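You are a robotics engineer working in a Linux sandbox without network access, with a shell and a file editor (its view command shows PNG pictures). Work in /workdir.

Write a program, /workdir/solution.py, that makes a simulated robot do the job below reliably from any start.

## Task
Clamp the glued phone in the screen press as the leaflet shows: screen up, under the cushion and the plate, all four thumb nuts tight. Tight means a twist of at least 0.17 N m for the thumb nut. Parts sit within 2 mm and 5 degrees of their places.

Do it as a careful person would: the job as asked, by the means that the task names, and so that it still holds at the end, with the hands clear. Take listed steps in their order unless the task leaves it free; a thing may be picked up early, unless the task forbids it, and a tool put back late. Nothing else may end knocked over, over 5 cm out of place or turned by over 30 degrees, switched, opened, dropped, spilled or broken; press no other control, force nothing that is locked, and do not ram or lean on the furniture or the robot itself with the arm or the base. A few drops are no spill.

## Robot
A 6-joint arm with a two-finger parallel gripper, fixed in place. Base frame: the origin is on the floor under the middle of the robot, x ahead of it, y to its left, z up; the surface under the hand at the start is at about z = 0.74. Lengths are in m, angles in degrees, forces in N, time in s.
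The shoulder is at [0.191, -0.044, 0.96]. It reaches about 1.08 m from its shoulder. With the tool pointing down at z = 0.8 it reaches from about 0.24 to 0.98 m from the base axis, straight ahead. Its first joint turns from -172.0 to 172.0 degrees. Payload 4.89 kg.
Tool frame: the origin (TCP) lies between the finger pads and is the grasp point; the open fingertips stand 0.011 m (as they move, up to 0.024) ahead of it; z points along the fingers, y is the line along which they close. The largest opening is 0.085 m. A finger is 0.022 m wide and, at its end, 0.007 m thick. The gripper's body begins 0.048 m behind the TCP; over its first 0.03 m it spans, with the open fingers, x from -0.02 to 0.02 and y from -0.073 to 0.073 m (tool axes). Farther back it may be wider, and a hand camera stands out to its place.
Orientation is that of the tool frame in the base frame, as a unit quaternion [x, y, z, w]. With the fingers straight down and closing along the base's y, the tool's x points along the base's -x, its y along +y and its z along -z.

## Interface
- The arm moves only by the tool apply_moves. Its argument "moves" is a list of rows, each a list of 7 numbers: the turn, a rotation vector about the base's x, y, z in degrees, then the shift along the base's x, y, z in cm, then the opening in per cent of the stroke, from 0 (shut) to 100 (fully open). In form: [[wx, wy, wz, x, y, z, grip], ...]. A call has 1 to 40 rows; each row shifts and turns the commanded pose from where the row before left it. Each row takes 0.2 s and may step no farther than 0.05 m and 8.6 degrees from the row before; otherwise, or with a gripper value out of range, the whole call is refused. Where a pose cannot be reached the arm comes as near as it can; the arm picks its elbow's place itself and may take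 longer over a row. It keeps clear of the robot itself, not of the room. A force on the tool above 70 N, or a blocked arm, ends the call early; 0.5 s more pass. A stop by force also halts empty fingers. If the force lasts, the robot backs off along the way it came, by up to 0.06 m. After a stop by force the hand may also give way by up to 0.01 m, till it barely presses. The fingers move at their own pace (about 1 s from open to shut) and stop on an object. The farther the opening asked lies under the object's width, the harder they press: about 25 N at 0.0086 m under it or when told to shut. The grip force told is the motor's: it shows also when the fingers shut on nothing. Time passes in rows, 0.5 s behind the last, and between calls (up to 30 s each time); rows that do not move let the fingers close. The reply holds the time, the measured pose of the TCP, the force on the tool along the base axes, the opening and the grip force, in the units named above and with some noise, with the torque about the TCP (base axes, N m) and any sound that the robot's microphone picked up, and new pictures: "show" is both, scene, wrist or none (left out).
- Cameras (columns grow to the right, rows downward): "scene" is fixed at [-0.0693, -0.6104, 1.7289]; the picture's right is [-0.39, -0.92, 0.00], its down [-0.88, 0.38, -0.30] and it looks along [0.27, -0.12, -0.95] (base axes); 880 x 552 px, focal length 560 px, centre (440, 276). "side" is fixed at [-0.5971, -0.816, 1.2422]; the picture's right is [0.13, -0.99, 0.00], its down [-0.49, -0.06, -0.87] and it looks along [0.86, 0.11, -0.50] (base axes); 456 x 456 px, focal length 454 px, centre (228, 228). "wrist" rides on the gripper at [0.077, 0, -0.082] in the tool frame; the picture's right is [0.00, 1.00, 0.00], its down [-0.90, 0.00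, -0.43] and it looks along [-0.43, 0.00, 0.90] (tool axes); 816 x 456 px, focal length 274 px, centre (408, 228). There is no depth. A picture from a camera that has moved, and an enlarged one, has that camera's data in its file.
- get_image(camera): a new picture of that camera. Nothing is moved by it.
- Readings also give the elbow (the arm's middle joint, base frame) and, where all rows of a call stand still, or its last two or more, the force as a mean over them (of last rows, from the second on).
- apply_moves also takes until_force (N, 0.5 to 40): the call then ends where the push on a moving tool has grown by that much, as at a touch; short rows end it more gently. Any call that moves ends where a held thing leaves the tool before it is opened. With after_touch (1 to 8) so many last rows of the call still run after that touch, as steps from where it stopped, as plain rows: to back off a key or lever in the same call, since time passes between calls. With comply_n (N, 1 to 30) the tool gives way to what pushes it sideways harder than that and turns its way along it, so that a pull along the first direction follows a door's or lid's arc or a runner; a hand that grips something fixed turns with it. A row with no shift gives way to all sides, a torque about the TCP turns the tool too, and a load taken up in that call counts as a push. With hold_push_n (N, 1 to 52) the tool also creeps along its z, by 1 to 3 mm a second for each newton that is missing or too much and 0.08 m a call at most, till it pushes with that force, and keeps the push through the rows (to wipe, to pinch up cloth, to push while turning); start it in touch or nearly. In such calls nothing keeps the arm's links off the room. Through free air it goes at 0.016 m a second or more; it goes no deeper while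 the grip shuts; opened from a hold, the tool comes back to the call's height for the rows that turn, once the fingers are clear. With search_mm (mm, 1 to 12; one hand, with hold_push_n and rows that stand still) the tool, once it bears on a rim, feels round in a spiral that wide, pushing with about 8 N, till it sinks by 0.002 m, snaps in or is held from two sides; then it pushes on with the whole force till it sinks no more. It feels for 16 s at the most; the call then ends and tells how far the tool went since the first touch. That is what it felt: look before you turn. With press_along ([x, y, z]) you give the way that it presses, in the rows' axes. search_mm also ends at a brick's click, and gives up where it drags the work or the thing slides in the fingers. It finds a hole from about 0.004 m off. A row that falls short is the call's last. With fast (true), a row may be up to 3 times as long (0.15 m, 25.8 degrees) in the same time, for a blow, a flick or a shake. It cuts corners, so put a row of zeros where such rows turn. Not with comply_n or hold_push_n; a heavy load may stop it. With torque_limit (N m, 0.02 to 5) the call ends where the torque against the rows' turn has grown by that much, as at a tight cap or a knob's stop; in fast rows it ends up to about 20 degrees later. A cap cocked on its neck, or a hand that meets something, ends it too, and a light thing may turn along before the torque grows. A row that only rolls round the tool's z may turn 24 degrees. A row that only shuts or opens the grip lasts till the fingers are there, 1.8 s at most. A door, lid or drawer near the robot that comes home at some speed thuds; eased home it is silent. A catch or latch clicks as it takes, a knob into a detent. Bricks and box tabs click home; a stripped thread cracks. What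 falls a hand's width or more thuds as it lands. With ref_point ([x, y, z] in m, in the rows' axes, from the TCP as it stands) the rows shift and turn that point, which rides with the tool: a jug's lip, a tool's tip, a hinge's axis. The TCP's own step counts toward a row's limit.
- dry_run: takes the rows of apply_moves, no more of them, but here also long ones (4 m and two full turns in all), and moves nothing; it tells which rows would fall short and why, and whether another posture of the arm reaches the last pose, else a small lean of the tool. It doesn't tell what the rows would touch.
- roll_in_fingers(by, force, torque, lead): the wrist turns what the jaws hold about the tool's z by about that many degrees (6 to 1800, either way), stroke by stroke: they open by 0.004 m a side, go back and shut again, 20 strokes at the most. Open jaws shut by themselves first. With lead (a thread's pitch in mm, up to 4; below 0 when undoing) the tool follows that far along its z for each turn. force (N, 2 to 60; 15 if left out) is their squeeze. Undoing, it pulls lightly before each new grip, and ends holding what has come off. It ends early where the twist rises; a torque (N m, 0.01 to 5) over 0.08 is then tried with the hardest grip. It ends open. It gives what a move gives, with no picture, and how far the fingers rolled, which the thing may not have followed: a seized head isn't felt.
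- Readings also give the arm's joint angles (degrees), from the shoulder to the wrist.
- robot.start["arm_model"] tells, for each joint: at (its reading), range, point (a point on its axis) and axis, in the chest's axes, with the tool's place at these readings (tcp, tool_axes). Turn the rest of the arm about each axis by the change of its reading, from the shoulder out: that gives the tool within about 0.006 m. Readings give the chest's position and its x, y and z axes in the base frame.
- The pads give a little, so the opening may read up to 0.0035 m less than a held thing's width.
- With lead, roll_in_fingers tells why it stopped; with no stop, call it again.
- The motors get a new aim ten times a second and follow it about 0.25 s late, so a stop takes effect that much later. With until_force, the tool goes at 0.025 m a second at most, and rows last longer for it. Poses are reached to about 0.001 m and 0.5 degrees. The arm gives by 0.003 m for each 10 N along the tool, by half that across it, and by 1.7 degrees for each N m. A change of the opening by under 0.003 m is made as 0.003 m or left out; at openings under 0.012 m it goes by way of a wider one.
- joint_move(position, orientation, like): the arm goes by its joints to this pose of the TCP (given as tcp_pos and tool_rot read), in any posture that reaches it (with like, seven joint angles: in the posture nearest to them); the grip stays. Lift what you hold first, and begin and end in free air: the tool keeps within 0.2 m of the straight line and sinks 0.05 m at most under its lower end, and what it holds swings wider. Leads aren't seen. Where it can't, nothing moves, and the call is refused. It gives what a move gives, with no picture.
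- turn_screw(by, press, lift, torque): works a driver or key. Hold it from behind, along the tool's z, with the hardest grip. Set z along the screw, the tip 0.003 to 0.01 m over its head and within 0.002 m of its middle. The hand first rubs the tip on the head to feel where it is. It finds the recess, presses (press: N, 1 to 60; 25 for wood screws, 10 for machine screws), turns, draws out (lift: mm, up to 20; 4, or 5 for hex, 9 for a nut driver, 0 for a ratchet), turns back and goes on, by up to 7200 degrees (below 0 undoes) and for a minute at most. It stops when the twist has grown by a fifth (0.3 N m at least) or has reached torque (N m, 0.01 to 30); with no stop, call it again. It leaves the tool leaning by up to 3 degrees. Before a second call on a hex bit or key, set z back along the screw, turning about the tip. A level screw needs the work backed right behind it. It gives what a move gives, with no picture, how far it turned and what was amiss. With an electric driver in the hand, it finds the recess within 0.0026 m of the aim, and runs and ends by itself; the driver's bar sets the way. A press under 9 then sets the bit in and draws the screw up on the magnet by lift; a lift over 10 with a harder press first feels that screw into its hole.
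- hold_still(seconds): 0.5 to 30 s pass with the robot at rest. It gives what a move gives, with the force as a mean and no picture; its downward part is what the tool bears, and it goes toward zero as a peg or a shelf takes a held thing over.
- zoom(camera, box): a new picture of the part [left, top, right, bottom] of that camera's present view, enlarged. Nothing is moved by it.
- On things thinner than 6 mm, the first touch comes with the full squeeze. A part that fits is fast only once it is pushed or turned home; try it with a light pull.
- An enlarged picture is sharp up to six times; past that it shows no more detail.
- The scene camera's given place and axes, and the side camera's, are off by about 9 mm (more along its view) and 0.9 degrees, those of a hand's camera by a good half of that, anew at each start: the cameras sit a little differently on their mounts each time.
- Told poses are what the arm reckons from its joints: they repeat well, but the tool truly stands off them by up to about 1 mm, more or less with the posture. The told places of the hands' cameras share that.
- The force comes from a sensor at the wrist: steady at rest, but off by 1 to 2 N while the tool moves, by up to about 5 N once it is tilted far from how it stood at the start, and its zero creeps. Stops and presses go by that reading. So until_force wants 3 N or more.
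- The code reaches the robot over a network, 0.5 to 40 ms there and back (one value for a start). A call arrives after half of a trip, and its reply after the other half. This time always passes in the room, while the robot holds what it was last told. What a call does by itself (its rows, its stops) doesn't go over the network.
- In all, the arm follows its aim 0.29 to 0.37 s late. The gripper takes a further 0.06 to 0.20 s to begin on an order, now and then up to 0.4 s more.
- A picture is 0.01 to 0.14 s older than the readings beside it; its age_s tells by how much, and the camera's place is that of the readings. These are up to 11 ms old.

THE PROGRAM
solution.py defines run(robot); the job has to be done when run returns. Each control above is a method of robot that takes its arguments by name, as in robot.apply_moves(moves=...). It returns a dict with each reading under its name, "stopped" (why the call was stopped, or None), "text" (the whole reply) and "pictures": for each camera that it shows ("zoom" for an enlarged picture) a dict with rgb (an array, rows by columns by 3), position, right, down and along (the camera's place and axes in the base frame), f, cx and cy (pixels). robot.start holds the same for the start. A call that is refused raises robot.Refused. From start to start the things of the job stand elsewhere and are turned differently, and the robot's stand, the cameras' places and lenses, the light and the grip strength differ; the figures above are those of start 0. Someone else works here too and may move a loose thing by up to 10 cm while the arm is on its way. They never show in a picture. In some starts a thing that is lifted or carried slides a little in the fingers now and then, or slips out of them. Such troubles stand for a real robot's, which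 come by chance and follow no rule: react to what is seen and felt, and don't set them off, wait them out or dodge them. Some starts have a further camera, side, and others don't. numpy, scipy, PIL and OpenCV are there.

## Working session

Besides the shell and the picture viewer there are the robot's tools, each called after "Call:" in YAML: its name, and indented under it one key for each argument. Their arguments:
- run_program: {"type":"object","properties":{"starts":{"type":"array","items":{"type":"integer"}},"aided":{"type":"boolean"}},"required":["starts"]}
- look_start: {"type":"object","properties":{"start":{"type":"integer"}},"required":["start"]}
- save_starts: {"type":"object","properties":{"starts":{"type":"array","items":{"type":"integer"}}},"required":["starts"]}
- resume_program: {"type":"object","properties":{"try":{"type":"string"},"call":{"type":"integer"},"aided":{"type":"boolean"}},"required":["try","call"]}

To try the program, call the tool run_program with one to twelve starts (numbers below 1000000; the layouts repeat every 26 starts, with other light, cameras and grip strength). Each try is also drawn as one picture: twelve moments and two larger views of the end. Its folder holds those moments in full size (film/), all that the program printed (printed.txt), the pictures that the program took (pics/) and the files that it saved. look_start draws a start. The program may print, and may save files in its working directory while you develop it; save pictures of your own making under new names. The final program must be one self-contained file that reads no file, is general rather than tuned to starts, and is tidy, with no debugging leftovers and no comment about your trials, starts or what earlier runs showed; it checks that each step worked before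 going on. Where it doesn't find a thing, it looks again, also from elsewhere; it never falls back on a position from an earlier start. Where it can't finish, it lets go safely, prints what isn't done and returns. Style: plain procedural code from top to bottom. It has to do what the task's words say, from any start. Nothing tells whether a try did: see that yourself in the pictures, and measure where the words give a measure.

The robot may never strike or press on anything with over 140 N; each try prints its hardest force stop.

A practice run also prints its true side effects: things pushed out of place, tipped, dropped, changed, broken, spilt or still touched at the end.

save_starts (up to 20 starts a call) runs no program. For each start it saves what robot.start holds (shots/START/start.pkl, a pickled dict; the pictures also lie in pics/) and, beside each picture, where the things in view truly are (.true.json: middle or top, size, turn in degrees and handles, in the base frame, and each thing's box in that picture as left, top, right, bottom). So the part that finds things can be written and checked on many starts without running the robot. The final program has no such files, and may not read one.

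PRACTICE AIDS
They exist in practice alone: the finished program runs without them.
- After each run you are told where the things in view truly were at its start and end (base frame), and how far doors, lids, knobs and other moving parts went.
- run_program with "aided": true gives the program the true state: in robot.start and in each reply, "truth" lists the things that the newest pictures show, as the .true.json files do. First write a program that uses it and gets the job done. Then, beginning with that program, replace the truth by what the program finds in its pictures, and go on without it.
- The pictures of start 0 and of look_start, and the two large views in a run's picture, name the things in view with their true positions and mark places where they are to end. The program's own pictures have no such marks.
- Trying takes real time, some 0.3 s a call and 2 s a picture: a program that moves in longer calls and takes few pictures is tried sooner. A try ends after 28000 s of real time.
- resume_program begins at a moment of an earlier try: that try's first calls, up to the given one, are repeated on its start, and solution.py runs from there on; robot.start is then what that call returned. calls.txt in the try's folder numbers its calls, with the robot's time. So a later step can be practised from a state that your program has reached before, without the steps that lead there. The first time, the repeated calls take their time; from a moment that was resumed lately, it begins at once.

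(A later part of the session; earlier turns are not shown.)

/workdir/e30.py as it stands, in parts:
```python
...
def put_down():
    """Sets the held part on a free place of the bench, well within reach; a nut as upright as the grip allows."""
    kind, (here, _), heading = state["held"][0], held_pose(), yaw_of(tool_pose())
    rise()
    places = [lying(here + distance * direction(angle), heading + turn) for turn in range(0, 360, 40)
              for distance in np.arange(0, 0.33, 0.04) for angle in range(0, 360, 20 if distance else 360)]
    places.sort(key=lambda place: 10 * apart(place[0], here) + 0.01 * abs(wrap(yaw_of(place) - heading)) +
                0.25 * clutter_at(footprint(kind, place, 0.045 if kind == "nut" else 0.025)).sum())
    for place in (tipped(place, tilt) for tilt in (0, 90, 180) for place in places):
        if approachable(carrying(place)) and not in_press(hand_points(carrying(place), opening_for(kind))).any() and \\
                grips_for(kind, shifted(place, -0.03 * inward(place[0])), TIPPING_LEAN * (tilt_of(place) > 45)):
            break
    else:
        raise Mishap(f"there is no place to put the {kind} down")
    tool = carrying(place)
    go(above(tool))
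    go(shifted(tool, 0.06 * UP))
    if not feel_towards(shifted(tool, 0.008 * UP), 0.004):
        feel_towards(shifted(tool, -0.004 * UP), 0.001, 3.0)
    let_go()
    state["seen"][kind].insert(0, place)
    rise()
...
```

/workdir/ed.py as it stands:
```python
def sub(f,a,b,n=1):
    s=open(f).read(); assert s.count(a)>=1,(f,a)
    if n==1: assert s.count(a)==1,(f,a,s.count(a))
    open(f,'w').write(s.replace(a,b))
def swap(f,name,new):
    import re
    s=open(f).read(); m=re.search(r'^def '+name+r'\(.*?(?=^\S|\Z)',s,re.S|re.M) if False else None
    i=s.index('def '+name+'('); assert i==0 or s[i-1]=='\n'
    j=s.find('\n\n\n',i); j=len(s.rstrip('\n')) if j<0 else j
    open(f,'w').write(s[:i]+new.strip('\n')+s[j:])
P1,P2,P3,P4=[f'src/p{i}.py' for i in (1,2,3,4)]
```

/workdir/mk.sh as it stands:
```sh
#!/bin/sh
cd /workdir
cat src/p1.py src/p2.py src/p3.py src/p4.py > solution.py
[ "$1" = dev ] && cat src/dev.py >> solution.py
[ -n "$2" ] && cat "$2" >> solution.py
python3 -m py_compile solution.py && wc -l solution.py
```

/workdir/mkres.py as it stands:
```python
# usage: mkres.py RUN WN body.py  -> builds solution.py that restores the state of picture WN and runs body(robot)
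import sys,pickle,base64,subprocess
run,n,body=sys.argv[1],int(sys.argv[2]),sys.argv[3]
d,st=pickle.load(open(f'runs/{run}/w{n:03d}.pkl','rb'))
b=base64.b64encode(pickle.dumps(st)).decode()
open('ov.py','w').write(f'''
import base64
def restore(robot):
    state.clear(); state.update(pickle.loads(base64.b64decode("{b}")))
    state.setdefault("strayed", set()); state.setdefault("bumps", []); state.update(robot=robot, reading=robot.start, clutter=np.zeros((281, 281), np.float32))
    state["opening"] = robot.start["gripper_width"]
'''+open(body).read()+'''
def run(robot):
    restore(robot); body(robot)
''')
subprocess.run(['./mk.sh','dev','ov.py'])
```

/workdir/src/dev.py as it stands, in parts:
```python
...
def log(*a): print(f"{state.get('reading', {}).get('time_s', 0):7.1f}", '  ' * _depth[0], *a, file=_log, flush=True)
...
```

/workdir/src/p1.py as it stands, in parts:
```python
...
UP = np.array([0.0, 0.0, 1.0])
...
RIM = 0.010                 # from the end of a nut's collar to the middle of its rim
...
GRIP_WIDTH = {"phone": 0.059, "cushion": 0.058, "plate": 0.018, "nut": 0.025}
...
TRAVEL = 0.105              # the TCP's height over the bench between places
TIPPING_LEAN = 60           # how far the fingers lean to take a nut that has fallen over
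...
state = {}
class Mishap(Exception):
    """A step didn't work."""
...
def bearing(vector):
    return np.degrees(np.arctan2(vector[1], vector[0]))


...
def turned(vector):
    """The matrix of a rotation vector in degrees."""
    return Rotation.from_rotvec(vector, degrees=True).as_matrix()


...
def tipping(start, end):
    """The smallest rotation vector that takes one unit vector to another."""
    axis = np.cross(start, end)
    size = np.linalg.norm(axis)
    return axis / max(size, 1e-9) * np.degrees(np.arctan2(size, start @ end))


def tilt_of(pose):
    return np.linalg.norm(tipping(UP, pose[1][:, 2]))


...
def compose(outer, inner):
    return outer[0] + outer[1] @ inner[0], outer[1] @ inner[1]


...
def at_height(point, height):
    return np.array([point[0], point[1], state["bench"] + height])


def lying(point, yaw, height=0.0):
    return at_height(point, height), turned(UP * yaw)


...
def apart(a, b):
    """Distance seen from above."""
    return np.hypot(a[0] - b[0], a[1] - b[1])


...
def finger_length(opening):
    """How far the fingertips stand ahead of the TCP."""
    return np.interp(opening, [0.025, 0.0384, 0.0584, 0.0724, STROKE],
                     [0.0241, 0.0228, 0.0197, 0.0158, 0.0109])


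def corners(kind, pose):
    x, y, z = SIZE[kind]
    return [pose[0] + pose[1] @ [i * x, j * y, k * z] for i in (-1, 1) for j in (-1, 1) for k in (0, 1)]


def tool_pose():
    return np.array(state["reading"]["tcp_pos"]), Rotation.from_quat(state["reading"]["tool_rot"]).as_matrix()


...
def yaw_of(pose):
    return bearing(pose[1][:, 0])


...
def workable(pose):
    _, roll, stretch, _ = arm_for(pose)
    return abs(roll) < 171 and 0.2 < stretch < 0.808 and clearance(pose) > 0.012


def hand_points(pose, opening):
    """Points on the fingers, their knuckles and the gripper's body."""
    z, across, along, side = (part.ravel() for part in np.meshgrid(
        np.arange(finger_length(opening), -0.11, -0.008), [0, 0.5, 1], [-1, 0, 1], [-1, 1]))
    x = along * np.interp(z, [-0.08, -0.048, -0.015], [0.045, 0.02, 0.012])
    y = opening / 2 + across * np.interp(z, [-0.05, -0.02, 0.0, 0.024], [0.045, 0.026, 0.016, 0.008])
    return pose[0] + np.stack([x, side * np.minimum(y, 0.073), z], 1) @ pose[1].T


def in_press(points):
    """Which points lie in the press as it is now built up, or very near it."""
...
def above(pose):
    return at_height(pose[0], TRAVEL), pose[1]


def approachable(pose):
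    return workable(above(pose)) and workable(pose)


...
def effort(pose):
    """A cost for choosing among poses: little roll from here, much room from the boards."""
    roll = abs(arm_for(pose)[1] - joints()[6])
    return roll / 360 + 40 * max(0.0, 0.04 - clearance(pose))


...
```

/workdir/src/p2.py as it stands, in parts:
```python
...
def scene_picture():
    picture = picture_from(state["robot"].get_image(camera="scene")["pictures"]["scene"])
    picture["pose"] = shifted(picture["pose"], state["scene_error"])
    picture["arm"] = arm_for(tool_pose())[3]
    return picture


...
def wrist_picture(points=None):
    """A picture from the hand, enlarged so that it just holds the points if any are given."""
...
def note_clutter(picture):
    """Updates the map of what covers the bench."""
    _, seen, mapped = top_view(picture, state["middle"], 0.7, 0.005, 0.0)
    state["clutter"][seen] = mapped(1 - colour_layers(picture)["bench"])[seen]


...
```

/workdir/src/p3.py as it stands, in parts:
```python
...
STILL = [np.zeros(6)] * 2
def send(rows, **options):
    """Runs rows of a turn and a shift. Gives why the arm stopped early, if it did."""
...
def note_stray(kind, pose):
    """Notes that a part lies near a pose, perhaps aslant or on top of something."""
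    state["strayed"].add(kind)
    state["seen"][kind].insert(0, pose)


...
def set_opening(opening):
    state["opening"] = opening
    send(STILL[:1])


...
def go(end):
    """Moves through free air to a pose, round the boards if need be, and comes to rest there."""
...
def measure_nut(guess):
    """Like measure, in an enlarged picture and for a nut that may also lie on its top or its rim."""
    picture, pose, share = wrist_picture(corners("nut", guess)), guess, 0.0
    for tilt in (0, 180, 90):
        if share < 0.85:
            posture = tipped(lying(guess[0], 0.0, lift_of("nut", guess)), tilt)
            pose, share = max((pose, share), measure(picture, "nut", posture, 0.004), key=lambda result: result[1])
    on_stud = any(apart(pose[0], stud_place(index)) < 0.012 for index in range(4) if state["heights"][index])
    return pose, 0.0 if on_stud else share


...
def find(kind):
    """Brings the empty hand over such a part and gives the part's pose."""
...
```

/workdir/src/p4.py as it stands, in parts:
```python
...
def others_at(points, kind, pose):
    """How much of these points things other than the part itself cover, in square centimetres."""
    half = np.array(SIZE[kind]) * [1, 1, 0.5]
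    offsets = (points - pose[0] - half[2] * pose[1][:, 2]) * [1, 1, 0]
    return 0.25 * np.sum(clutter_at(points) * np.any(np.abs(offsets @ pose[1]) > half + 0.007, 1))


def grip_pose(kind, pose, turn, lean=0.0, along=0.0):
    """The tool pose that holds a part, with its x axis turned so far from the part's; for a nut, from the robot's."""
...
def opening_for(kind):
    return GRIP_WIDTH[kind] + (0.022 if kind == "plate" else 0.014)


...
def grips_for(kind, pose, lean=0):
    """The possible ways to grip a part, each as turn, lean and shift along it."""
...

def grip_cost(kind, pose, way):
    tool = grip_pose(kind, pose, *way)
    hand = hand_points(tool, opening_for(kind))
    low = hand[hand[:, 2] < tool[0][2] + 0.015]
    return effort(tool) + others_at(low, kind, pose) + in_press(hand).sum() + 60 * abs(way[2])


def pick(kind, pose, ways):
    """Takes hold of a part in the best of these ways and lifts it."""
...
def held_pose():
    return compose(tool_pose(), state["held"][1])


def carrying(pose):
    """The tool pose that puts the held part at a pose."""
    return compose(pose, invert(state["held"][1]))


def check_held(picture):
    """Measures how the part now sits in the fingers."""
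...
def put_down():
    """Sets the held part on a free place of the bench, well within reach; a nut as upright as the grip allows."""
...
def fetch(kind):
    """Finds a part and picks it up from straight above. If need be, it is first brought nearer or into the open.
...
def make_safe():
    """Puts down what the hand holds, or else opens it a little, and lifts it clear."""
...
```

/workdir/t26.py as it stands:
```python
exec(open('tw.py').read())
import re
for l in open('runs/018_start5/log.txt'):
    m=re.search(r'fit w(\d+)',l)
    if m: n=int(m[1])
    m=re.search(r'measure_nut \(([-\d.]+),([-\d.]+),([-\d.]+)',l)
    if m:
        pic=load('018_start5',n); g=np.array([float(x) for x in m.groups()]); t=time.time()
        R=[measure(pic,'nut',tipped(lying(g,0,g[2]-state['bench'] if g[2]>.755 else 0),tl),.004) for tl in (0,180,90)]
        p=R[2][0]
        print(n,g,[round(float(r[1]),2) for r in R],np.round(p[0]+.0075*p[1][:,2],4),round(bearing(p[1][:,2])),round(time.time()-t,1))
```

```bash
cd /workdir && cat > e33.py <<'EOF'
exec(open('ed.py').read())
sub(P3,'''    for tilt in (0, 180, 90):
        if share < 0.85:''','''    for tilt, doubt in ((0, 1.0), (180, 0.85), (90, 0.65)):
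        if share < doubt:''')
swap(P1,'hand_points','''
def hand_points(pose, opening):
    """Points on the fingers, their knuckles, the gripper's body and the camera."""
    z, across, along, side = (part.ravel() for part in np.meshgrid(
        np.arange(finger_length(opening), -0.11, -0.008), [0, 0.5, 1], [-1, 0, 1], [-1, 1]))
    x = along * np.interp(z, [-0.08, -0.048, -0.015], [0.045, 0.02, 0.012])
    y = opening / 2 + across * np.interp(z, [-0.05, -0.02, 0.0, 0.024], [0.045, 0.026, 0.016, 0.008])
    camera = np.mgrid[0.06:0.101:0.01, -0.02:0.021:0.01, -0.1:-0.059:0.02].reshape(3, -1).T
    return pose[0] + np.vstack([np.stack([x, side * np.minimum(y, 0.073), z], 1), camera]) @ pose[1].T
''')
swap(P4,'grip_cost','''
def crowding(kind, pose, tool):
    """How much the press and other things are in the way of the hand at a part."""
    hand = hand_points(tool, opening_for(kind))
    return others_at(hand[hand[:, 2] < tool[0][2] + 0.022], kind, pose) + 2 * in_press(hand).sum()


def grip_cost(kind, pose, way):
    tool = grip_pose(kind, pose, *way)
    return effort(tool) + crowding(kind, pose, tool) + 60 * abs(way[2])
''')
sub(P4,'''        if approachable(carrying(place)) and not in_press(hand_points(carrying(place), opening_for(kind))).any() and \\
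''','''        if approachable(carrying(place)) and crowding(kind, place, carrying(place)) < 1.5 and \\
''')
EOF
python3 e33.py
cat > b30.py <<'E'
def truth(tag):
    t = state['robot'].get_image(camera='wrist').get('truth')
    items = t if isinstance(t, list) else t.get('things', t)
    for it in items:
        if 'nut' in it['name'] and apart(it['centre'], tool_pose()[0]) < .05: log('TRUTH', tag, {k: v for k, v in it.items() if k != 'box'})
def overturn(pose):
    return compose(pose, (np.array([0, 0, 2 * RIM]), turned([0, 180, 0])))
def upset():
    pose = find('nut'); truth('start')
    pick('nut', pose, grips_for('nut', pose, 60))
    state['held'] = 'nut', overturn(state['held'][1])
    put_down()
    pose = find('nut'); truth('side'); log('top', pose[1][:, 2])
    pick('nut', pose, [(bearing(pose[1][:, 2]), 60, 0.0)])
    g = state['held'][1]
    state['held'] = 'nut', (g[0] - 2 * RIM * g[1][:, 2], g[1])
    put_down()
    pose = find('nut'); truth('over'); log('top', pose[1][:, 2])
def body(robot):
    note_clutter(scene_picture())
    state['strayed'].add('nut')
    for guess in ((0.6, -0.17), (0.463, -0.523), (0.827, -0.288)):
        state['seen']['nut'] = [lying(guess, 0)]
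        try:
            upset()
            fetch('nut'); truth('held')
            check_held(wrist_picture(corners("nut", held_pose())))
            put_down(); find('nut'); truth('end')
        except Mishap as e:
            log('MISHAP', e); make_safe()
E
python3 mkres.py 017_start5 6 b30.py
```

```text
1650 solution.py
```

Call:
resume_program:
  try: "017_start5"
  call: 22
  aided: true

```text
start 5: the program ran to its end; ended at 328 s after 172 calls; force stops 0; side effects: none; picture: runs/019_start5/film.png
truly, at the start (base frame, m): press base middle [0.648, -0.489, 0.767], turned -24.0 degrees; glued phone middle [0.56, -0.72, 0.745], turned -77.0 degrees; press cushion middle [0.7, -0.658, 0.744], turned -180.0 degrees; press plate middle [0.561, -0.277, 0.756], turned 15.0 degrees; thumb nut middle [0.661, -0.14, 0.747], turned -95.0 degrees; thumb nut middle [0.606, -0.167, 0.747], turned -165.0 degrees; thumb nut middle [0.463, -0.523, 0.747], turned 87.0 degrees; thumb nut middle [0.827, -0.288, 0.747], turned -63.0 degrees
truly, at the end (base frame, m):
```

```bash
cd /workdir && grep -v -E "^ *[0-9.]* *(fit|sightings|spot|<-)" runs/019_start5/log.txt | cut -c1-170; cat runs/019_start5/printed.txt
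```

```text
   54.2  find nut
   58.2    go (0.6000,-0.1700,0.8447 y-60.0 t0.0) miss [ 0.2 -0.3 -0.3] 0.28 4.0s j7 -151 cl 0.145
   58.2      measure_nut (0.6055,-0.1685,0.7397 y0.0 t0.0) -> [(0.6053,-0.1678,0.7397 y-0.6 t0.0) 0.9718]
   58.2  TRUTH start {'name': 'thumb nut', 'centre': [0.606, -0.167, 0.747], 'size': [0.025, 0.025, 0.015], 'yaw': -165.0, 'tilt': 0, 'foot_top_z': [0.74, 0.755]}
   58.2  pick nut (0.6053,-0.1678,0.7397 y-0.6 t0.0) [[30 60 0] [45 60 0] [60 60 0] [75 60 0] [90 60 0] [105 60 0]]
   63.8    go (0.6227,-0.1632,0.8447 y-165.0 t60.0) miss [ 0.6 -0.8 -0.1] 0.13 5.6s j7 -18 cl 0.060
   65.1    go (0.6227,-0.1632,0.7863 y-165.0 t60.0) miss [-0.1 -0.2 -0.1] 0.1 1.3s j7 -18 cl 0.031
   68.2    send 12 {'until_force': 4.0} (0.6227,-0.1635,0.7618 y-165.1 t60.0) F [-2.8, -2.9, 0.4] w 0.0388 
   71.2  put_down
   77.0    go (0.7199,-0.2213,0.8447 y-85.0 t30.0) miss [0.1 0.7 0.4] 0.25 5.8s j7 -136 cl 0.096
   81.0    send 17 {'until_force': 4.0} (0.7197,-0.2198,0.7766 y-84.7 t30.0) F [-0.6, 0.3, 0.0] w 0.0248 
   83.2    send 11 {'until_force': 3.0} (0.7201,-0.2215,0.7701 y-85.2 t29.9) F [-0.4, 1.2, 0.7] w 0.0248 stopped in row 9: the force on the tool changed by as much as was
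   85.6  find nut
   87.4    go (0.7196,-0.2190,0.8447 y-85.0 t0.0) miss [0.4 0.2 0.8] 0.26 1.8s j7 -124 cl 0.143
   87.4      measure_nut (0.7211,-0.2075,0.7397 y0.0 t0.0) -> [(0.7190,-0.2000,0.7522 y100.0 t90.0) 0.8589]
   87.4  TRUTH side {'name': 'thumb nut', 'centre': [0.721, -0.207, 0.753], 'size': [0.025, 0.025, 0.015], 'yaw': -175.0, 'tilt': 90, 'foot_top_z': [0.738, 0.767]}
   87.4  top [ 1.73648178e-01 -9.84807753e-01  2.22044605e-16]
   87.4  pick nut (0.7190,-0.2000,0.7522 y100.0 t90.0) [[-80 60 0]]
   91.4    go (0.7176,-0.1918,0.8447 y-80.0 t60.0) miss [-0.8  0.1 -0.4] 0.35 4.0s j7 -128 cl 0.091
   92.8    go (0.7176,-0.1918,0.7863 y-80.0 t60.0) miss [ 0.2 -0.2  0.1] 0.2 1.4s j7 -128 cl 0.033
   96.2    send 12 {'until_force': 4.0} (0.7176,-0.1922,0.7623 y-80.3 t60.1) F [-1.8, -2.4, -0.5] w 0.0393 
   99.2  put_down
  102.9    go (0.8037,-0.2292,0.8447 y-80.3 t30.0) miss [0.1 0.8 0.6] 0.28 3.7s j7 -138 cl 0.073
  107.1    send 18 {'until_force': 4.0} (0.8040,-0.2292,0.7744 y-79.9 t29.9) F [-0.4, 0.7, 0.0] w 0.024 
  110.3    send 12 {'until_force': 3.0} (0.8044,-0.2291,0.7661 y-80.7 t30.2) F [-0.6, 0.8, 0.4] w 0.024 stopped in row 12: the force on the tool changed by as much as was
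  112.5  find nut
  114.3    go (0.8020,-0.2192,0.8447 y-80.3 t0.0) miss [-0.  -0.5  1.2] 0.26 1.8s j7 -126 cl 0.093
  114.3      measure_nut (0.8035,-0.2217,0.7397 y0.0 t0.0) -> [(0.8025,-0.2211,0.7397 y-2.6 t0.0) 0.6526]
  114.3      measure_nut (0.8275,-0.2877,0.7397 y0.0 t0.0) -> [(0.8263,-0.2885,0.7397 y-2.5 t0.0) 1]
  114.3  top [6.55437490e-10 4.56460616e-11 1.00000000e+00]
  114.3  find nut
  116.6    go (0.8263,-0.2885,0.8447 y-92.5 t0.0) miss [-0.   0.3 -0.5] 0.33 2.3s j7 -118 cl 0.078
  116.6      measure_nut (0.8258,-0.2890,0.7397 y0.0 t0.0) -> [(0.8264,-0.2885,0.7397 y1.0 t0.0) 0.986]
  116.6  pick nut (0.8264,-0.2885,0.7397 y1.0 t0.0) [[0 0 0] [15 0 0] [30 0 0] [45 0 0] [60 0 0] [75 0 0]]
  118.1    go (0.8264,-0.2885,0.8447 y-90.0 t0.0) miss [ 0.5  0.2 -0.2] 0.24 1.5s j7 -120 cl 0.075
  119.5    go (0.8264,-0.2885,0.7908 y-90.0 t0.0) miss [-0.3  0.3 -0.1] 0.24 1.4s j7 -120 cl 0.051
  122.6    send 12 {'until_force': 4.0} (0.8263,-0.2883,0.7668 y-89.9 t0.3) F [-0.7, -0.5, -0.3] w 0.0393 
  125.2    !! pick Mishap('the nut slipped out of the fingers')
  125.2  MISHAP the nut slipped out of the fingers
  125.2  make_safe
  127.0  find nut
  130.0    go (0.4630,-0.5230,0.8447 y-120.0 t0.0) miss [-0.7  0.2 -1. ] 0.27 3.0s j7 -124 cl 0.145
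  130.0      measure_nut (0.4625,-0.5235,0.7397 y0.0 t0.0) -> [(0.4628,-0.5224,0.7397 y-1.6 t0.0) 0.9722]
  130.0  pick nut (0.4628,-0.5224,0.7397 y-1.6 t0.0) [[0 60 0] [15 60 0] [30 60 0] [45 60 0] [60 60 0] [75 60 0]]
  136.7    go (0.4628,-0.5404,0.8447 y90.0 t60.0) miss [ 0.2 -1.7 -0.6] 0.4 6.7s j7 10 cl 0.144
  138.1    go (0.4628,-0.5404,0.7863 y90.0 t60.0) miss [-0.3 -0.  -0.5] 0.34 1.4s j7 10 cl 0.086
  141.2    send 12 {'until_force': 4.0} (0.4626,-0.5405,0.7629 y89.5 t60.3) F [-0.9, 1.3, 0.8] w 0.0393 
  144.2  put_down
  148.1    go (0.3874,-0.4819,0.8447 y89.5 t30.0) miss [ 0.2  0.6 -0.3] 0.32 3.9s j7 24 cl 0.096
  152.1    send 17 {'until_force': 4.0} (0.3881,-0.4813,0.7786 y89.5 t30.3) F [-0.3, -2.0, -0.9] w 0.0248 
  154.8    send 13 {'until_force': 3.0} (0.3871,-0.4809,0.7702 y89.5 t30.3) F [-0.7, -2.4, -0.4] w 0.0248 stopped in row 11: the force on the tool changed by as much as w
  157.2  find nut
  159.0    go (0.3874,-0.4854,0.8447 y89.5 t0.0) miss [ 0.6 -0.3  0.2] 0.36 1.8s j7 22 cl 0.113
  159.0      measure_nut (0.3869,-0.4959,0.7397 y0.0 t0.0) -> [(0.3869,-0.5043,0.7522 y-88.0 t90.0) 0.874]
  159.0  top [-3.48994967e-02  9.99390827e-01  2.22044605e-16]
  159.0  pick nut (0.3869,-0.5043,0.7522 y-88.0 t90.0) [[92 60 0]]
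  162.8    go (0.3871,-0.5127,0.8447 y92.0 t60.0) miss [-0.   0.4  0.2] 0.24 3.8s j7 7 cl 0.144
  164.2    go (0.3871,-0.5127,0.7863 y92.0 t60.0) miss [-0.7 -0.5  0.4] 0.21 1.4s j7 6 cl 0.086
  165.8    go (0.3875,-0.5123,0.7863 y92.0 t60.0) miss [ 0.9 -0.  -0.7] 0.21 1.6s j7 7 cl 0.086
  168.8    send 12 {'until_force': 4.0} (0.3872,-0.5122,0.7630 y91.5 t60.3) F [-1.3, 1.2, 0.8] w 0.0388 
  171.8  put_down
  175.4    go (0.4258,-0.4039,0.8447 y91.5 t30.0) miss [-1.2 -0.4 -0.1] 0.37 3.6s j7 30 cl 0.096
  179.6    send 18 {'until_force': 4.0} (0.4270,-0.4047,0.7764 y91.8 t30.0) F [-1.0, -1.3, -0.8] w 0.0248 
  182.7    send 13 {'until_force': 3.0} (0.4256,-0.4033,0.7660 y91.4 t29.9) F [-0.6, -1.0, -0.7] w 0.0248 stopped in row 13: the force on the tool changed by as much as w
  184.9  find nut
  186.7    go (0.4261,-0.4148,0.8447 y91.5 t0.0) miss [ 0.4 -0.1  0.4] 0.23 1.8s j7 26 cl 0.124
  186.7      measure_nut (0.4256,-0.4113,0.7397 y0.0 t0.0) -> [(0.4263,-0.4013,0.7522 y88.0 t90.0) 0.6849]
  186.7  top [-3.48994967e-02 -9.99390827e-01  2.22044605e-16]
  186.7  find nut
  189.2    go (0.4263,-0.4013,0.8447 y88.0 t0.0) miss [-0.   0.2  0. ] 0.46 2.5s j7 30 cl 0.123
  189.2      measure_nut (0.4258,-0.4098,0.7397 y0.0 t0.0) -> [(0.4259,-0.4010,0.7522 y92.0 t90.0) 0.7331]
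  189.2  pick nut (0.4259,-0.4010,0.7522 y92.0 t90.0) [[92 60 0]]
  192.7    go (0.4269,-0.4293,0.8447 y92.0 t60.0) miss [0.1 0.7 0.1] 0.36 3.5s j7 9 cl 0.144
  194.1    go (0.4269,-0.4293,0.7863 y92.0 t60.0) miss [-0.2 -0.1 -0.6] 0.27 1.4s j7 9 cl 0.086
  195.7    go (0.4273,-0.4333,0.7863 y92.0 t60.0) miss [ 0.2 -1.   0.6] 0.41 1.6s j7 9 cl 0.086
  199.3    send 13 {'until_force': 4.0} (0.4272,-0.4330,0.7612 y91.9 t60.2) F [-1.9, 0.8, 2.1] w 0.0388 
  202.5  put_down
  205.9    go (0.4408,-0.5013,0.8447 y91.7 t60.0) miss [-0.6  0.4  0.3] 0.24 3.4s j7 9 cl 0.144
  210.3    send 19 {'until_force': 4.0} (0.4410,-0.5015,0.7686 y92.0 t59.9) F [-0.7, 1.4, 0.8] w 0.0245 
  212.9    send 11 {'until_force': 3.0} (0.4408,-0.5012,0.7618 y91.3 t60.2) F [-1.0, 1.6, 1.1] w 0.0245 stopped in row 10: the force on the tool changed by as much as was
  215.3  find nut
  217.9    go (0.4406,-0.4931,0.8447 y91.7 t0.0) miss [-0.1  0.1 -0.3] 0.16 2.6s j7 24 cl 0.137
  217.9      measure_nut (0.4401,-0.4796,0.7397 y0.0 t0.0) -> [(0.4399,-0.4796,0.7397 y-0.5 t0.0) 0.6383]
  217.9      measure_nut (0.4406,-0.4931,0.7522 y91.7 t90.0) -> [(0.4400,-0.4814,0.7397 y-1.8 t0.0) 0.527]
  217.9      measure_nut (0.4401,-0.4736,0.7567 y0.0 t0.0) -> [(0.4398,-0.4748,0.7567 y8.1 t0.0) 0.5092]
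  217.9      measure_nut (0.4401,-0.4696,0.7697 y0.0 t0.0) -> [(0.4399,-0.4774,0.7501 y4.2 t0.0) 0.5415]
  217.9      measure_nut (0.4401,-0.4616,0.7837 y0.0 t0.0) -> [(0.4396,-0.4646,0.7837 y-8.1 t0.0) 0.3333]
  217.9      measure_nut (0.3021,-0.4276,0.7837 y0.0 t0.0) -> [(0.3014,-0.4280,0.7987 y171.6 t0.0) 0.08784]
  217.9      measure_nut (0.3021,-0.4476,0.7837 y0.0 t0.0) -> [(0.3018,-0.4481,0.7987 y178.7 t0.0) 0.07857]
  217.9  pick nut (0.4399,-0.4796,0.7397 y-0.5 t0.0) [[0 0 0] [15 0 0] [30 0 0] [45 0 0] [60 0 0] [75 0 0]]
  226.7    go (0.4399,-0.4796,0.8447 y90.0 t0.0) miss [ 0.2 -0.1  0.3] 0.14 8.8s j7 26 cl 0.135
  228.1    go (0.4399,-0.4796,0.7908 y90.0 t0.0) miss [-0.  -0.1 -0.4] 0.14 1.4s j7 26 cl 0.091
  229.8    go (0.4404,-0.4783,0.7908 y90.0 t0.0) miss [ 0.1 -0.5  0. ] 0.14 1.7s j7 26 cl 0.091
  232.8    send 12 {'until_force': 4.0} (0.4407,-0.4781,0.7666 y90.2 t0.4) F [-0.6, -0.3, -0.9] w 0.0388 
  235.7    !! pick Mishap('the nut slipped out of the fingers')
  235.7  MISHAP the nut slipped out of the fingers
  235.7  make_safe
  236.9  find nut
  239.9    go (0.8270,-0.2880,0.8447 y120.0 t0.0) miss [0.1 0.6 0. ] 0.15 3.0s j7 30 cl 0.089
  239.9      measure_nut (0.8025,-0.2185,0.7397 y0.0 t0.0) -> [(0.8016,-0.2191,0.7397 y-0.4 t0.0) 0.8607]
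  239.9  pick nut (0.8016,-0.2191,0.7397 y-0.4 t0.0) [[30 60 0] [45 60 0] [60 60 0] [75 60 0] [90 60 0]]
  244.0    go (0.7970,-0.2365,0.8447 y75.0 t60.0) miss [-0.7 -1.   0.5] 0.35 4.1s j7 44 cl 0.090
  245.4    go (0.7970,-0.2365,0.7863 y75.0 t60.0) miss [-0.2 -0.  -0.6] 0.29 1.4s j7 44 cl 0.069
  247.0    go (0.7974,-0.2382,0.7863 y75.0 t60.0) miss [-0.6 -0.1  0.2] 0.53 1.6s j7 43 cl 0.068
  250.0    send 12 {'until_force': 4.0} (0.7989,-0.2387,0.7627 y74.6 t59.9) F [-1.4, 1.8, 1.0] w 0.0393 
  253.2  put_down
  257.3    go (0.7672,-0.2761,0.8447 y74.7 t30.0) miss [-0.  -0.5  0.4] 0.42 4.1s j7 82 cl 0.096
  261.3    send 17 {'until_force': 4.0} (0.7677,-0.2771,0.7786 y75.3 t30.1) F [-1.1, -1.3, -0.1] w 0.0224 
  263.3    send 12 {'until_force': 3.0} (0.7676,-0.2759,0.7744 y75.3 t30.1) F [-0.6, -1.3, -0.3] w 0.0224 stopped in row 7: the force on the tool changed by as much as wa
  265.6  find nut
  267.5    go (0.7663,-0.2797,0.8447 y74.7 t0.0) miss [ 0.  -0.4  0.2] 0.23 1.9s j7 74 cl 0.109
  267.5      measure_nut (0.7698,-0.2962,0.7397 y0.0 t0.0) -> [(0.7722,-0.2857,0.7522 y76.0 t90.0) 0.8787]
  267.5  TRUTH side {'name': 'thumb nut', 'centre': [0.771, -0.293, 0.753], 'size': [0.025, 0.025, 0.015], 'yaw': 166.0, 'tilt': 90, 'foot_top_z': [0.736, 0.769]}
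  267.5  top [-2.41921896e-01 -9.70295726e-01  2.22044605e-16]
  267.5  pick nut (0.7722,-0.2857,0.7522 y76.0 t90.0) [[-104 60 0]]
  276.0    go (0.7742,-0.2776,0.8447 y-104.0 t60.0) miss [ 1.4  1.2 -0.1] 0.32 8.5s j7 -92 cl 0.060
  277.4    go (0.7742,-0.2776,0.7863 y-104.0 t60.0) miss [-0.  -0.6  0. ] 0.16 1.4s j7 -94 cl 0.031
  280.8    send 12 {'until_force': 4.0} (0.7742,-0.2770,0.7623 y-103.9 t59.9) F [-1.9, -2.7, 0.1] w 0.0393 
  283.8  put_down
  287.4    go (0.7783,-0.2355,0.8447 y-103.9 t30.0) miss [ 0.7 -0.2  0.1] 0.26 3.6s j7 -116 cl 0.096
  291.6    send 18 {'until_force': 4.0} (0.7787,-0.2362,0.7764 y-104.0 t30.2) F [0.2, 1.0, -0.3] w 0.0248 
  294.8    send 13 {'until_force': 3.0} (0.7786,-0.2346,0.7662 y-103.7 t30.0) F [0.3, 1.2, 0.8] w 0.0248 stopped in row 13: the force on the tool changed by as much as wa
  297.2  find nut
  299.0    go (0.7808,-0.2255,0.8447 y-103.9 t0.0) miss [-0.2  0.7  0.2] 0.37 1.8s j7 -104 cl 0.128
  299.0      measure_nut (0.7803,-0.2280,0.7397 y0.0 t0.0) -> [(0.7801,-0.2275,0.7397 y-1.1 t0.0) 0.6526]
  299.0      measure_nut (0.8643,-0.2900,0.7397 y0.0 t0.0) -> [(0.8551,-0.2903,0.7522 y-176.0 t90.0) 0.7755]
  299.0  top [9.97564050e-01 6.97564737e-02 2.22044605e-16]
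  299.0  find nut
  302.6    go (0.8551,-0.2903,0.8447 y-116.0 t0.0) miss [-0.1  0.1 -0.3] 0.36 3.6s j7 -93 cl 0.060
  302.6      measure_nut (0.8686,-0.2908,0.7397 y0.0 t0.0) -> [(0.8682,-0.2911,0.7397 y0.8 t0.0) 0.6667]
  302.6  pick nut (0.8682,-0.2911,0.7397 y0.8 t0.0) [[0 0 0] [15 0 0] [30 0 0] [45 0 0] [60 0 0] [75 0 0]]
  305.3    go (0.8682,-0.2911,0.8447 y-120.0 t0.0) miss [ 0.6 -0.4  0.2] 0.26 2.7s j7 -89 cl 0.055
  306.7    go (0.8682,-0.2911,0.7908 y-120.0 t0.0) miss [-0.3  0.6 -0.1] 0.26 1.4s j7 -89 cl 0.052
  308.2    go (0.8679,-0.2921,0.7908 y-120.0 t0.0) miss [-0.3 -0.5  0.1] 0.48 1.5s j7 -89 cl 0.052
  311.2    send 12 {'until_force': 4.0} (0.8678,-0.2928,0.7671 y-119.9 t0.3) F [-0.5, 0.5, -0.3] w 0.0388 
  314.2  held (-0.0087,-0.0003,0.0373 y0.0 t14.1) w 0.0248
  314.2  put_down
  316.9    go (0.9037,-0.2309,0.8447 y-119.8 t14.1) miss [-0.3 -0.4  0.4] 0.35 2.7s j7 -88 cl 0.078
  320.7    send 16 {'until_force': 4.0} (0.9031,-0.2314,0.7805 y-119.4 t13.9) F [0.5, 1.1, -0.6] w 0.0248 
  323.5    send 11 {'until_force': 3.0} (0.9051,-0.2313,0.7697 y-120.2 t14.5) F [0.2, 0.1, -0.3] w 0.0248 
  325.9  find nut
  327.3    go (0.9127,-0.2159,0.8447 y-119.9 t0.0) miss [0.2 0.1 0.8] 0.46 1.4s j7 -83 cl 0.055
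  327.3      measure_nut (0.9062,-0.2264,0.7397 y0.0 t0.0) -> [(0.9066,-0.2257,0.7397 y13.7 t0.0) 0.6939]
```

```bash
cd /workdir && python3 - <<'EOF'
exec(open('ed.py').read())
sub(P1,"    return np.linalg.norm(tipping(UP, pose[1][:, 2]))","    return np.degrees(np.arccos(np.clip(pose[1][2, 2], -1, 1)))")
EOF
sed -i 's/018_start5/019_start5/g' t26.py && python3 t26.py | cut -c1-60; python3 mkres.py 017_start5 6 b30.py
```

```text
2 [ 0.6055 -0.1685  0.7397] [0.97, 0.55, 0.7] [ 0.6059 -0.17
5 [ 0.7211 -0.2075  0.7397] [0.3, 0.29, 0.85] [ 0.7203 -0.20
8 [ 0.8035 -0.2217  0.7397] [0.67, 0.92, 0.7] [ 0.8027 -0.22
9 [ 0.8275 -0.2877  0.7397] [1.0, 0.86, -0.28] [ 0.8283 -0.2
11 [ 0.8258 -0.289   0.7397] [0.96, 0.6, 0.71] [ 0.8263 -0.2
14 [ 0.4625 -0.5235  0.7397] [1.0, 0.68, 0.69] [ 0.4614 -0.5
17 [ 0.3869 -0.4959  0.7397] [0.3, 0.37, 0.88] [ 0.3866 -0.4
20 [ 0.4256 -0.4113  0.7397] [0.69, 0.96, 0.69] [ 0.4261 -0.
22 [ 0.4258 -0.4098  0.7397] [0.65, 1.0, 0.73] [ 0.4265 -0.4
26 [ 0.4401 -0.4796  0.7397] [0.65, 0.96, 0.61] [ 0.4398 -0.
27 [ 0.4406 -0.4931  0.7522] [0.48, 0.99, 0.27] [ 0.4383 -0.
28 [ 0.4401 -0.4736  0.7567] [0.5, 0.96, 0.46] [ 0.4393 -0.4
29 [ 0.4401 -0.4696  0.7697] [0.58, 0.92, 0.22] [ 0.4396 -0.
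30 [ 0.4401 -0.4616  0.7837] [0.33, 0.97, -0.01] [ 0.4398 -0
31 [ 0.3021 -0.4276  0.7837] [0.0, 0.0, -1.97] [ 0.2904 -0.4
32 [ 0.3021 -0.4476  0.7837] [0.0, 0.0, -1.97] [ 0.2903 -0.4
35 [ 0.8025 -0.2185  0.7397] [0.83, 0.97, -0.19] [ 0.7997 -0
38 [ 0.7698 -0.2962  0.7397] [0.34, 0.5, 0.88] [ 0.7704 -0.2
41 [ 0.7803 -0.228   0.7397] [0.68, 0.99, 0.67] [ 0.7795 -0.
42 [ 0.8643 -0.29    0.7397] [0.65, 1.0, 0.77] [ 0.8626 -0.2
44 [ 0.8686 -0.2908  0.7397] [0.67, 0.97, 0.73] [ 0.8667 -0.
48 [ 0.9062 -0.2264  0.7397] [0.69, 0.93, 0.61] [ 0.9056 -0.
1650 solution.py
```

Call:
resume_program:
  try: "017_start5"
  call: 22
  aided: true

```text
start 5: the program ran to its end; ended at 346 s after 173 calls; force stops 0; side effects: none; picture: runs/020_start5/film.png
truly, at the start (base frame, m): press base middle [0.648, -0.489, 0.767], turned -24.0 degrees; glued phone middle [0.56, -0.72, 0.745], turned -77.0 degrees; press cushion middle [0.7, -0.658, 0.744], turned -180.0 degrees; press plate middle [0.561, -0.277, 0.756], turned 15.0 degrees; thumb nut middle [0.661, -0.14, 0.747], turned -95.0 degrees; thumb nut middle [0.606, -0.167, 0.747], turned -165.0 degrees; thumb nut middle [0.463, -0.523, 0.747], turned 87.0 degrees; thumb nut middle [0.827, -0.288, 0.747], turned -63.0 degrees
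truly, at the end (base frame, m): press base middle [0.648, -0.489, 0.767], turned -24.0 degrees; glued phone middle [0.56, -0.72, 0.745], turned -77.0 degrees; press cushion middle [0.7, -0.658, 0.744], turned -180.0 degrees; press plate middle [0.561, -0.277, 0.756], turned 15.0 degrees; thumb nut middle [0.661, -0.14, 0.747], turned -95.0 degrees; thumb nut middle [0.454, -0.09, 0.747], turned -66.0 degrees; thumb nut middle [0.4, -0.459, 0.747], turned -93.0 degrees; thumb nut middle [0.815, -0.124, 0.747], turned -47.0 degrees; new screen middle [0.662, -0.04, 0.756], turned -90.0 degrees; small parts mat middle [0.62, -0.04, 0.746], turned -90.0 degrees; new keypad middle [0.578, -0.04, 0.757], turned -90.0 degrees; leaflet middle [0.937, -0.6, 0.873], turned -86.0 degrees; leaflet middle [0.934, 0.12, 0.873], turned -90.0 degrees; cracked screen middle [0.646, 0.12, 0.769], turned -90.0 degrees; front shell middle [0.62, 0.12, 0.77], turned -90.0 degrees; worn keypad middle [0.594, 0.12, 0.77], turned -90.0 degrees
```

```bash
cd /workdir && grep -v -E "^ *[0-9.]* *(fit|sightings|spot|<-|go|find)" runs/020_start5/log.txt | cut -c1-170; cat runs/020_start5/printed.txt
```

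```text
   58.2      measure_nut (0.6055,-0.1685,0.7397 y0.0 t0.0) -> [(0.6053,-0.1679,0.7397 y-0.7 t0.0) 0.9718]
   58.2  TRUTH start {'name': 'thumb nut', 'centre': [0.606, -0.167, 0.747], 'size': [0.025, 0.025, 0.015], 'yaw': -165.0, 'tilt': 0, 'foot_top_z': [0.74, 0.755]}
   58.2  pick nut (0.6053,-0.1679,0.7397 y-0.7 t0.0) [[30 60 0] [45 60 0] [60 60 0] [75 60 0] [90 60 0] [105 60 0]]
   69.4    send 12 {'until_force': 4.0} (0.6231,-0.1631,0.7626 y-164.7 t59.8) F [-3.0, -3.0, 1.1] w 0.0388 
   72.4  put_down
   81.5    send 17 {'until_force': 4.0} (0.5186,-0.1360,0.7786 y154.9 t29.8) F [0.1, -0.4, -1.4] w 0.0248 
   84.2    send 13 {'until_force': 3.0} (0.5189,-0.1357,0.7703 y154.9 t29.9) F [-0.9, -0.2, -0.6] w 0.0248 stopped in row 11: the force on the tool changed by as much as 
   88.4      measure_nut (0.5309,-0.1449,0.7397 y0.0 t0.0) -> [(0.5381,-0.1476,0.7522 y-28.0 t90.0) 0.8638]
   88.4  TRUTH side {'name': 'thumb nut', 'centre': [0.532, -0.144, 0.753], 'size': [0.025, 0.025, 0.015], 'yaw': 65.0, 'tilt': 90, 'foot_top_z': [0.738, 0.767]}
   88.4  top [-8.82947593e-01  4.69471563e-01  2.22044605e-16]
   88.4  pick nut (0.5381,-0.1476,0.7522 y-28.0 t90.0) [[152 60 0]]
   97.1    send 12 {'until_force': 4.0} (0.5459,-0.1524,0.7635 y151.7 t60.1) F [-2.4, -1.2, 1.1] w 0.0393 
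  100.1  put_down
  108.6    send 17 {'until_force': 4.0} (0.4564,-0.0766,0.7757 y112.0 t30.0) F [-0.5, -1.0, -0.7] w 0.0245 
  111.5    send 12 {'until_force': 3.0} (0.4561,-0.0765,0.7657 y112.1 t30.0) F [-0.4, -1.7, -0.4] w 0.0245 stopped in row 12: the force on the tool changed by as much as 
  115.7      measure_nut (0.4593,-0.0848,0.7397 y0.0 t0.0) -> [(0.4593,-0.0860,0.7547 y-178.2 t0.0) 0.9574]
  115.7  TRUTH over {'name': 'thumb nut', 'centre': [0.46, -0.086, 0.747], 'size': [0.025, 0.025, 0.015], 'yaw': -54.0, 'tilt': 180, 'foot_top_z': [0.74, 0.755]}
  115.7  top [-1.63099214e-09  1.54871920e-09 -1.00000000e+00]
  117.8      measure_nut (0.4588,-0.0845,0.7397 y0.0 t0.0) -> [(0.4592,-0.0863,0.7547 y-177.1 t0.0) 0.9722]
  117.8  pick nut (0.4592,-0.0863,0.7547 y-177.1 t0.0) [[45 60 0] [60 60 0] [75 60 0] [90 60 0] [105 60 0] [120 60 0]]
  126.7    send 12 {'until_force': 4.0} (0.4557,-0.1022,0.7626 y75.0 t60.0) F [-1.5, 1.7, 0.9] w 0.0396 
  129.9    !! pick Mishap('the nut slipped out of the fingers')
  129.9  MISHAP the nut slipped out of the fingers
  129.9  make_safe
  133.9      measure_nut (0.4625,-0.5235,0.7397 y0.0 t0.0) -> [(0.4626,-0.5226,0.7397 y0.6 t0.0) 0.9718]
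  133.9  TRUTH start {'name': 'thumb nut', 'centre': [0.463, -0.523, 0.747], 'size': [0.025, 0.025, 0.015], 'yaw': 87.0, 'tilt': 0, 'foot_top_z': [0.74, 0.755]}
  133.9  pick nut (0.4626,-0.5226,0.7397 y0.6 t0.0) [[0 60 0] [15 60 0] [30 60 0] [45 60 0] [60 60 0] [75 60 0]]
  142.6    send 12 {'until_force': 4.0} (0.4501,-0.5367,0.7632 y45.8 t60.3) F [-1.2, 1.3, 0.1] w 0.0393 
  145.8  put_down
  154.0    send 17 {'until_force': 4.0} (0.4101,-0.4631,0.7781 y45.8 t30.3) F [-1.1, -1.9, -0.9] w 0.0245 
  156.6    send 12 {'until_force': 3.0} (0.4098,-0.4634,0.7708 y45.7 t30.2) F [-1.1, -2.3, 0.0] w 0.0245 stopped in row 10: the force on the tool changed by as much as wa
  160.8      measure_nut (0.3995,-0.4755,0.7397 y0.0 t0.0) -> [(0.3935,-0.4800,0.7522 y-136.0 t90.0) 0.8475]
  160.8  TRUTH side {'name': 'thumb nut', 'centre': [0.4, -0.475, 0.752], 'size': [0.025, 0.025, 0.015], 'yaw': 135.0, 'tilt': 90, 'foot_top_z': [0.734, 0.77]}
  160.8  top [7.19339800e-01 6.94658370e-01 2.22044605e-16]
  160.8  pick nut (0.3935,-0.4800,0.7522 y-136.0 t90.0) [[44 60 0]]
  169.3    send 12 {'until_force': 4.0} (0.3886,-0.4864,0.7620 y44.2 t60.0) F [-0.2, 1.2, 0.2] w 0.0388 
  172.5  put_down
  180.3    send 18 {'until_force': 4.0} (0.3750,-0.3904,0.7751 y44.3 t29.7) F [-0.5, -1.7, -1.3] w 0.024 
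  183.0    send 12 {'until_force': 3.0} (0.3770,-0.3886,0.7658 y44.0 t30.3) F [-1.4, -1.9, 0.0] w 0.024 stopped in row 11: the force on the tool changed by as much as was
  187.2      measure_nut (0.3701,-0.3949,0.7397 y0.0 t0.0) -> [(0.3690,-0.3960,0.7547 y-177.7 t0.0) 1]
  187.2  TRUTH over {'name': 'thumb nut', 'centre': [0.37, -0.396, 0.747], 'size': [0.025, 0.025, 0.015], 'yaw': 179.0, 'tilt': 180, 'foot_top_z': [0.74, 0.755]}
  187.2  top [ 1.69762887e-10  1.41897707e-09 -1.00000000e+00]
  189.2      measure_nut (0.3705,-0.3945,0.7397 y0.0 t0.0) -> [(0.3692,-0.3961,0.7547 y-176.5 t0.0) 1]
  189.2  pick nut (0.3692,-0.3961,0.7547 y-176.5 t0.0) [[0 60 0] [15 60 0] [30 60 0] [45 60 0] [60 60 0] [75 60 0]]
  199.6    send 12 {'until_force': 4.0} (0.3807,-0.4074,0.7618 y135.9 t60.2) F [-1.8, -0.7, 0.8] w 0.0393 
  202.8  put_down
  211.3    send 18 {'until_force': 4.0} (0.3964,-0.4536,0.7761 y135.7 t30.1) F [0.0, -0.8, -0.8] w 0.024 
  214.1    send 12 {'until_force': 3.0} (0.3966,-0.4533,0.7679 y136.2 t30.0) F [-0.4, -0.2, -0.1] w 0.024 stopped in row 11: the force on the tool changed by as much as w
  218.3      measure_nut (0.4078,-0.4652,0.7397 y0.0 t0.0) -> [(0.4015,-0.4574,0.7522 y132.0 t90.0) 0.8528]
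  218.3  pick nut (0.4015,-0.4574,0.7522 y132.0 t90.0) [[132 60 0]]
  226.9    send 12 {'until_force': 4.0} (0.4212,-0.4781,0.7628 y131.9 t60.4) F [-2.4, 0.1, 1.6] w 0.0388 
  229.9  put_down
  237.8    send 18 {'until_force': 4.0} (0.4556,-0.3982,0.7766 y131.5 t30.0) F [0.1, 0.0, -0.8] w 0.0245 
  240.9    send 14 {'until_force': 3.0} (0.4555,-0.3981,0.7683 y131.8 t30.1) F [-0.6, -0.2, -0.6] w 0.0245 stopped in row 13: the force on the tool changed by as much as 
  245.1      measure_nut (0.4629,-0.4070,0.7397 y0.0 t0.0) -> [(0.4625,-0.4067,0.7397 y1.2 t0.0) 0.986]
  245.1  pick nut (0.4625,-0.4067,0.7397 y1.2 t0.0) [[0 0 0] [15 0 0] [30 0 0] [45 0 0] [60 0 0] [75 0 0]]
  251.6    send 12 {'until_force': 4.0} (0.4616,-0.4069,0.7683 y134.8 t0.3) F [0.4, -0.7, -0.6] w 0.0393 
  254.8  TRUTH held {'name': 'thumb nut', 'centre': [0.462, -0.407, 0.823], 'size': [0.025, 0.025, 0.015], 'yaw': -93.0, 'tilt': 0, 'foot_top_z': [0.815, 0.83]}
  254.8  held (0.0002,-0.0004,0.0283 y0.0 t0.1) w 0.0245
  254.8  put_down
  260.9    send 18 {'until_force': 4.0} (0.3993,-0.4579,0.7760 y134.9 t0.4) F [-0.8, 0.1, -1.0] w 0.0245 
  263.7    send 13 {'until_force': 3.0} (0.3995,-0.4582,0.7683 y135.0 t0.5) F [-0.3, 0.1, 0.0] w 0.0245 stopped in row 11: the force on the tool changed by as much as was
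  267.3      measure_nut (0.4008,-0.4587,0.7397 y0.0 t0.0) -> [(0.3997,-0.4583,0.7397 y1.0 t0.0) 0.9718]
  267.3  TRUTH end {'name': 'thumb nut', 'centre': [0.4, -0.459, 0.747], 'size': [0.025, 0.025, 0.015], 'yaw': -93.0, 'tilt': 0, 'foot_top_z': [0.74, 0.755]}
  270.8      measure_nut (0.8265,-0.2885,0.7397 y0.0 t0.0) -> [(0.8264,-0.2883,0.7397 y0.7 t0.0) 0.9718]
  270.8  TRUTH start {'name': 'thumb nut', 'centre': [0.827, -0.288, 0.747], 'size': [0.025, 0.025, 0.015], 'yaw': -63.0, 'tilt': 0, 'foot_top_z': [0.74, 0.755]}
  270.8  pick nut (0.8264,-0.2883,0.7397 y0.7 t0.0) [[30 60 0] [45 60 0] [60 60 0] [270 60 0]]
  281.9    send 12 {'until_force': 4.0} (0.8112,-0.2978,0.7627 y30.1 t59.8) F [-0.2, 1.9, 0.8] w 0.0384 
  284.9  put_down
  293.0    send 17 {'until_force': 4.0} (0.7612,-0.3099,0.7783 y30.0 t29.8) F [-1.6, -1.4, -0.8] w 0.0248 
  295.3    send 13 {'until_force': 3.0} (0.7626,-0.3098,0.7708 y29.9 t30.2) F [-1.3, -1.6, 0.2] w 0.0248 stopped in row 9: the force on the tool changed by as much as was
  299.5      measure_nut (0.7492,-0.3178,0.7397 y0.0 t0.0) -> [(0.7427,-0.3219,0.7522 y-148.0 t90.0) 0.8419]
  299.5  TRUTH side {'name': 'thumb nut', 'centre': [0.75, -0.317, 0.753], 'size': [0.025, 0.025, 0.015], 'yaw': -61.0, 'tilt': 90, 'foot_top_z': [0.74, 0.766]}
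  299.5  top [8.48048096e-01 5.29919264e-01 2.22044605e-16]
  299.5  pick nut (0.7427,-0.3219,0.7522 y-148.0 t90.0) [[32 60 0]]
  308.1    send 12 {'until_force': 4.0} (0.7357,-0.3278,0.7631 y31.6 t60.1) F [-0.1, 1.2, 0.3] w 0.0384 
  311.0  put_down
  318.9    send 18 {'until_force': 4.0} (0.7282,-0.2380,0.7762 y32.2 t30.0) F [-1.4, -1.0, -0.5] w 0.0252 
  322.0    send 12 {'until_force': 3.0} (0.7295,-0.2363,0.7663 y31.4 t29.8) F [-0.7, -1.1, 0.2] w 0.0252 stopped in row 12: the force on the tool changed by as much as wa
  326.2      measure_nut (0.7211,-0.2413,0.7397 y0.0 t0.0) -> [(0.7200,-0.2419,0.7547 y-178.7 t0.0) 0.9722]
  326.2  top [ 1.68764918e-10  1.33002181e-09 -1.00000000e+00]
  328.0      measure_nut (0.7215,-0.2404,0.7397 y0.0 t0.0) -> [(0.7203,-0.2418,0.7547 y177.7 t0.0) 0.9582]
  328.0  pick nut (0.7203,-0.2418,0.7547 y177.7 t0.0) [[30 60 0] [45 60 0] [60 60 0] [75 60 0] [90 60 0] [105 60 0]]
  337.4    send 12 {'until_force': 4.0} (0.7250,-0.2576,0.7635 y104.9 t60.2) F [-1.2, 1.7, 1.0] w 0.0393 
  340.6  put_down
  344.6    !! put_down Mishap('the nut slipped out of the fingers')
  344.6  MISHAP the nut slipped out of the fingers
  344.6  make_safe
```

```bash
cd /workdir
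cat > stress.py <<'E'

# ---- forced drops
_lo = lower_onto; _drops = {}
def lower_onto(seat, entry):
    kind = state["held"][0]; _drops[kind] = _drops.get(kind, 0) + 1
    if _drops[kind] <= (3 if kind == "nut" else 1):
        rng = np.random.default_rng(int(abs(state["base"][0][0]) * 1e5) + _drops[kind] + len(kind))
        tool = above(carrying(seat))
        for _ in range(50):
            off = state["base"][1] @ (rng.uniform(-1, 1, 3) * ([0.11, 0.08, 0] if kind == "nut" else [0.02, 0.12, 0]))
            t = (at_height(state["base"][0] + off, TRAVEL), turned(UP * rng.uniform(-15, 15)) @ tool[1])
            if workable(t): break
        go(t); log('DROP', kind, np.round(off @ state["base"][1], 3))
        state["held"] = None; set_opening(GRIP_WIDTH[kind] + 0.012); send(STILL * 2)
        note_stray(kind, lying(tool_pose()[0], yaw_of(tool_pose())))
        raise Mishap(f"forced drop of the {kind}")
    return _lo(seat, entry)
class Done(BaseException): pass
def run_down(index): raise Done
_run2 = run
def run(robot):
    try: _run2(robot)
    except Done: print("nut started", state['reading']['time_s'])
E
./mk.sh dev stress.py
```

```text
1634 solution.py
```

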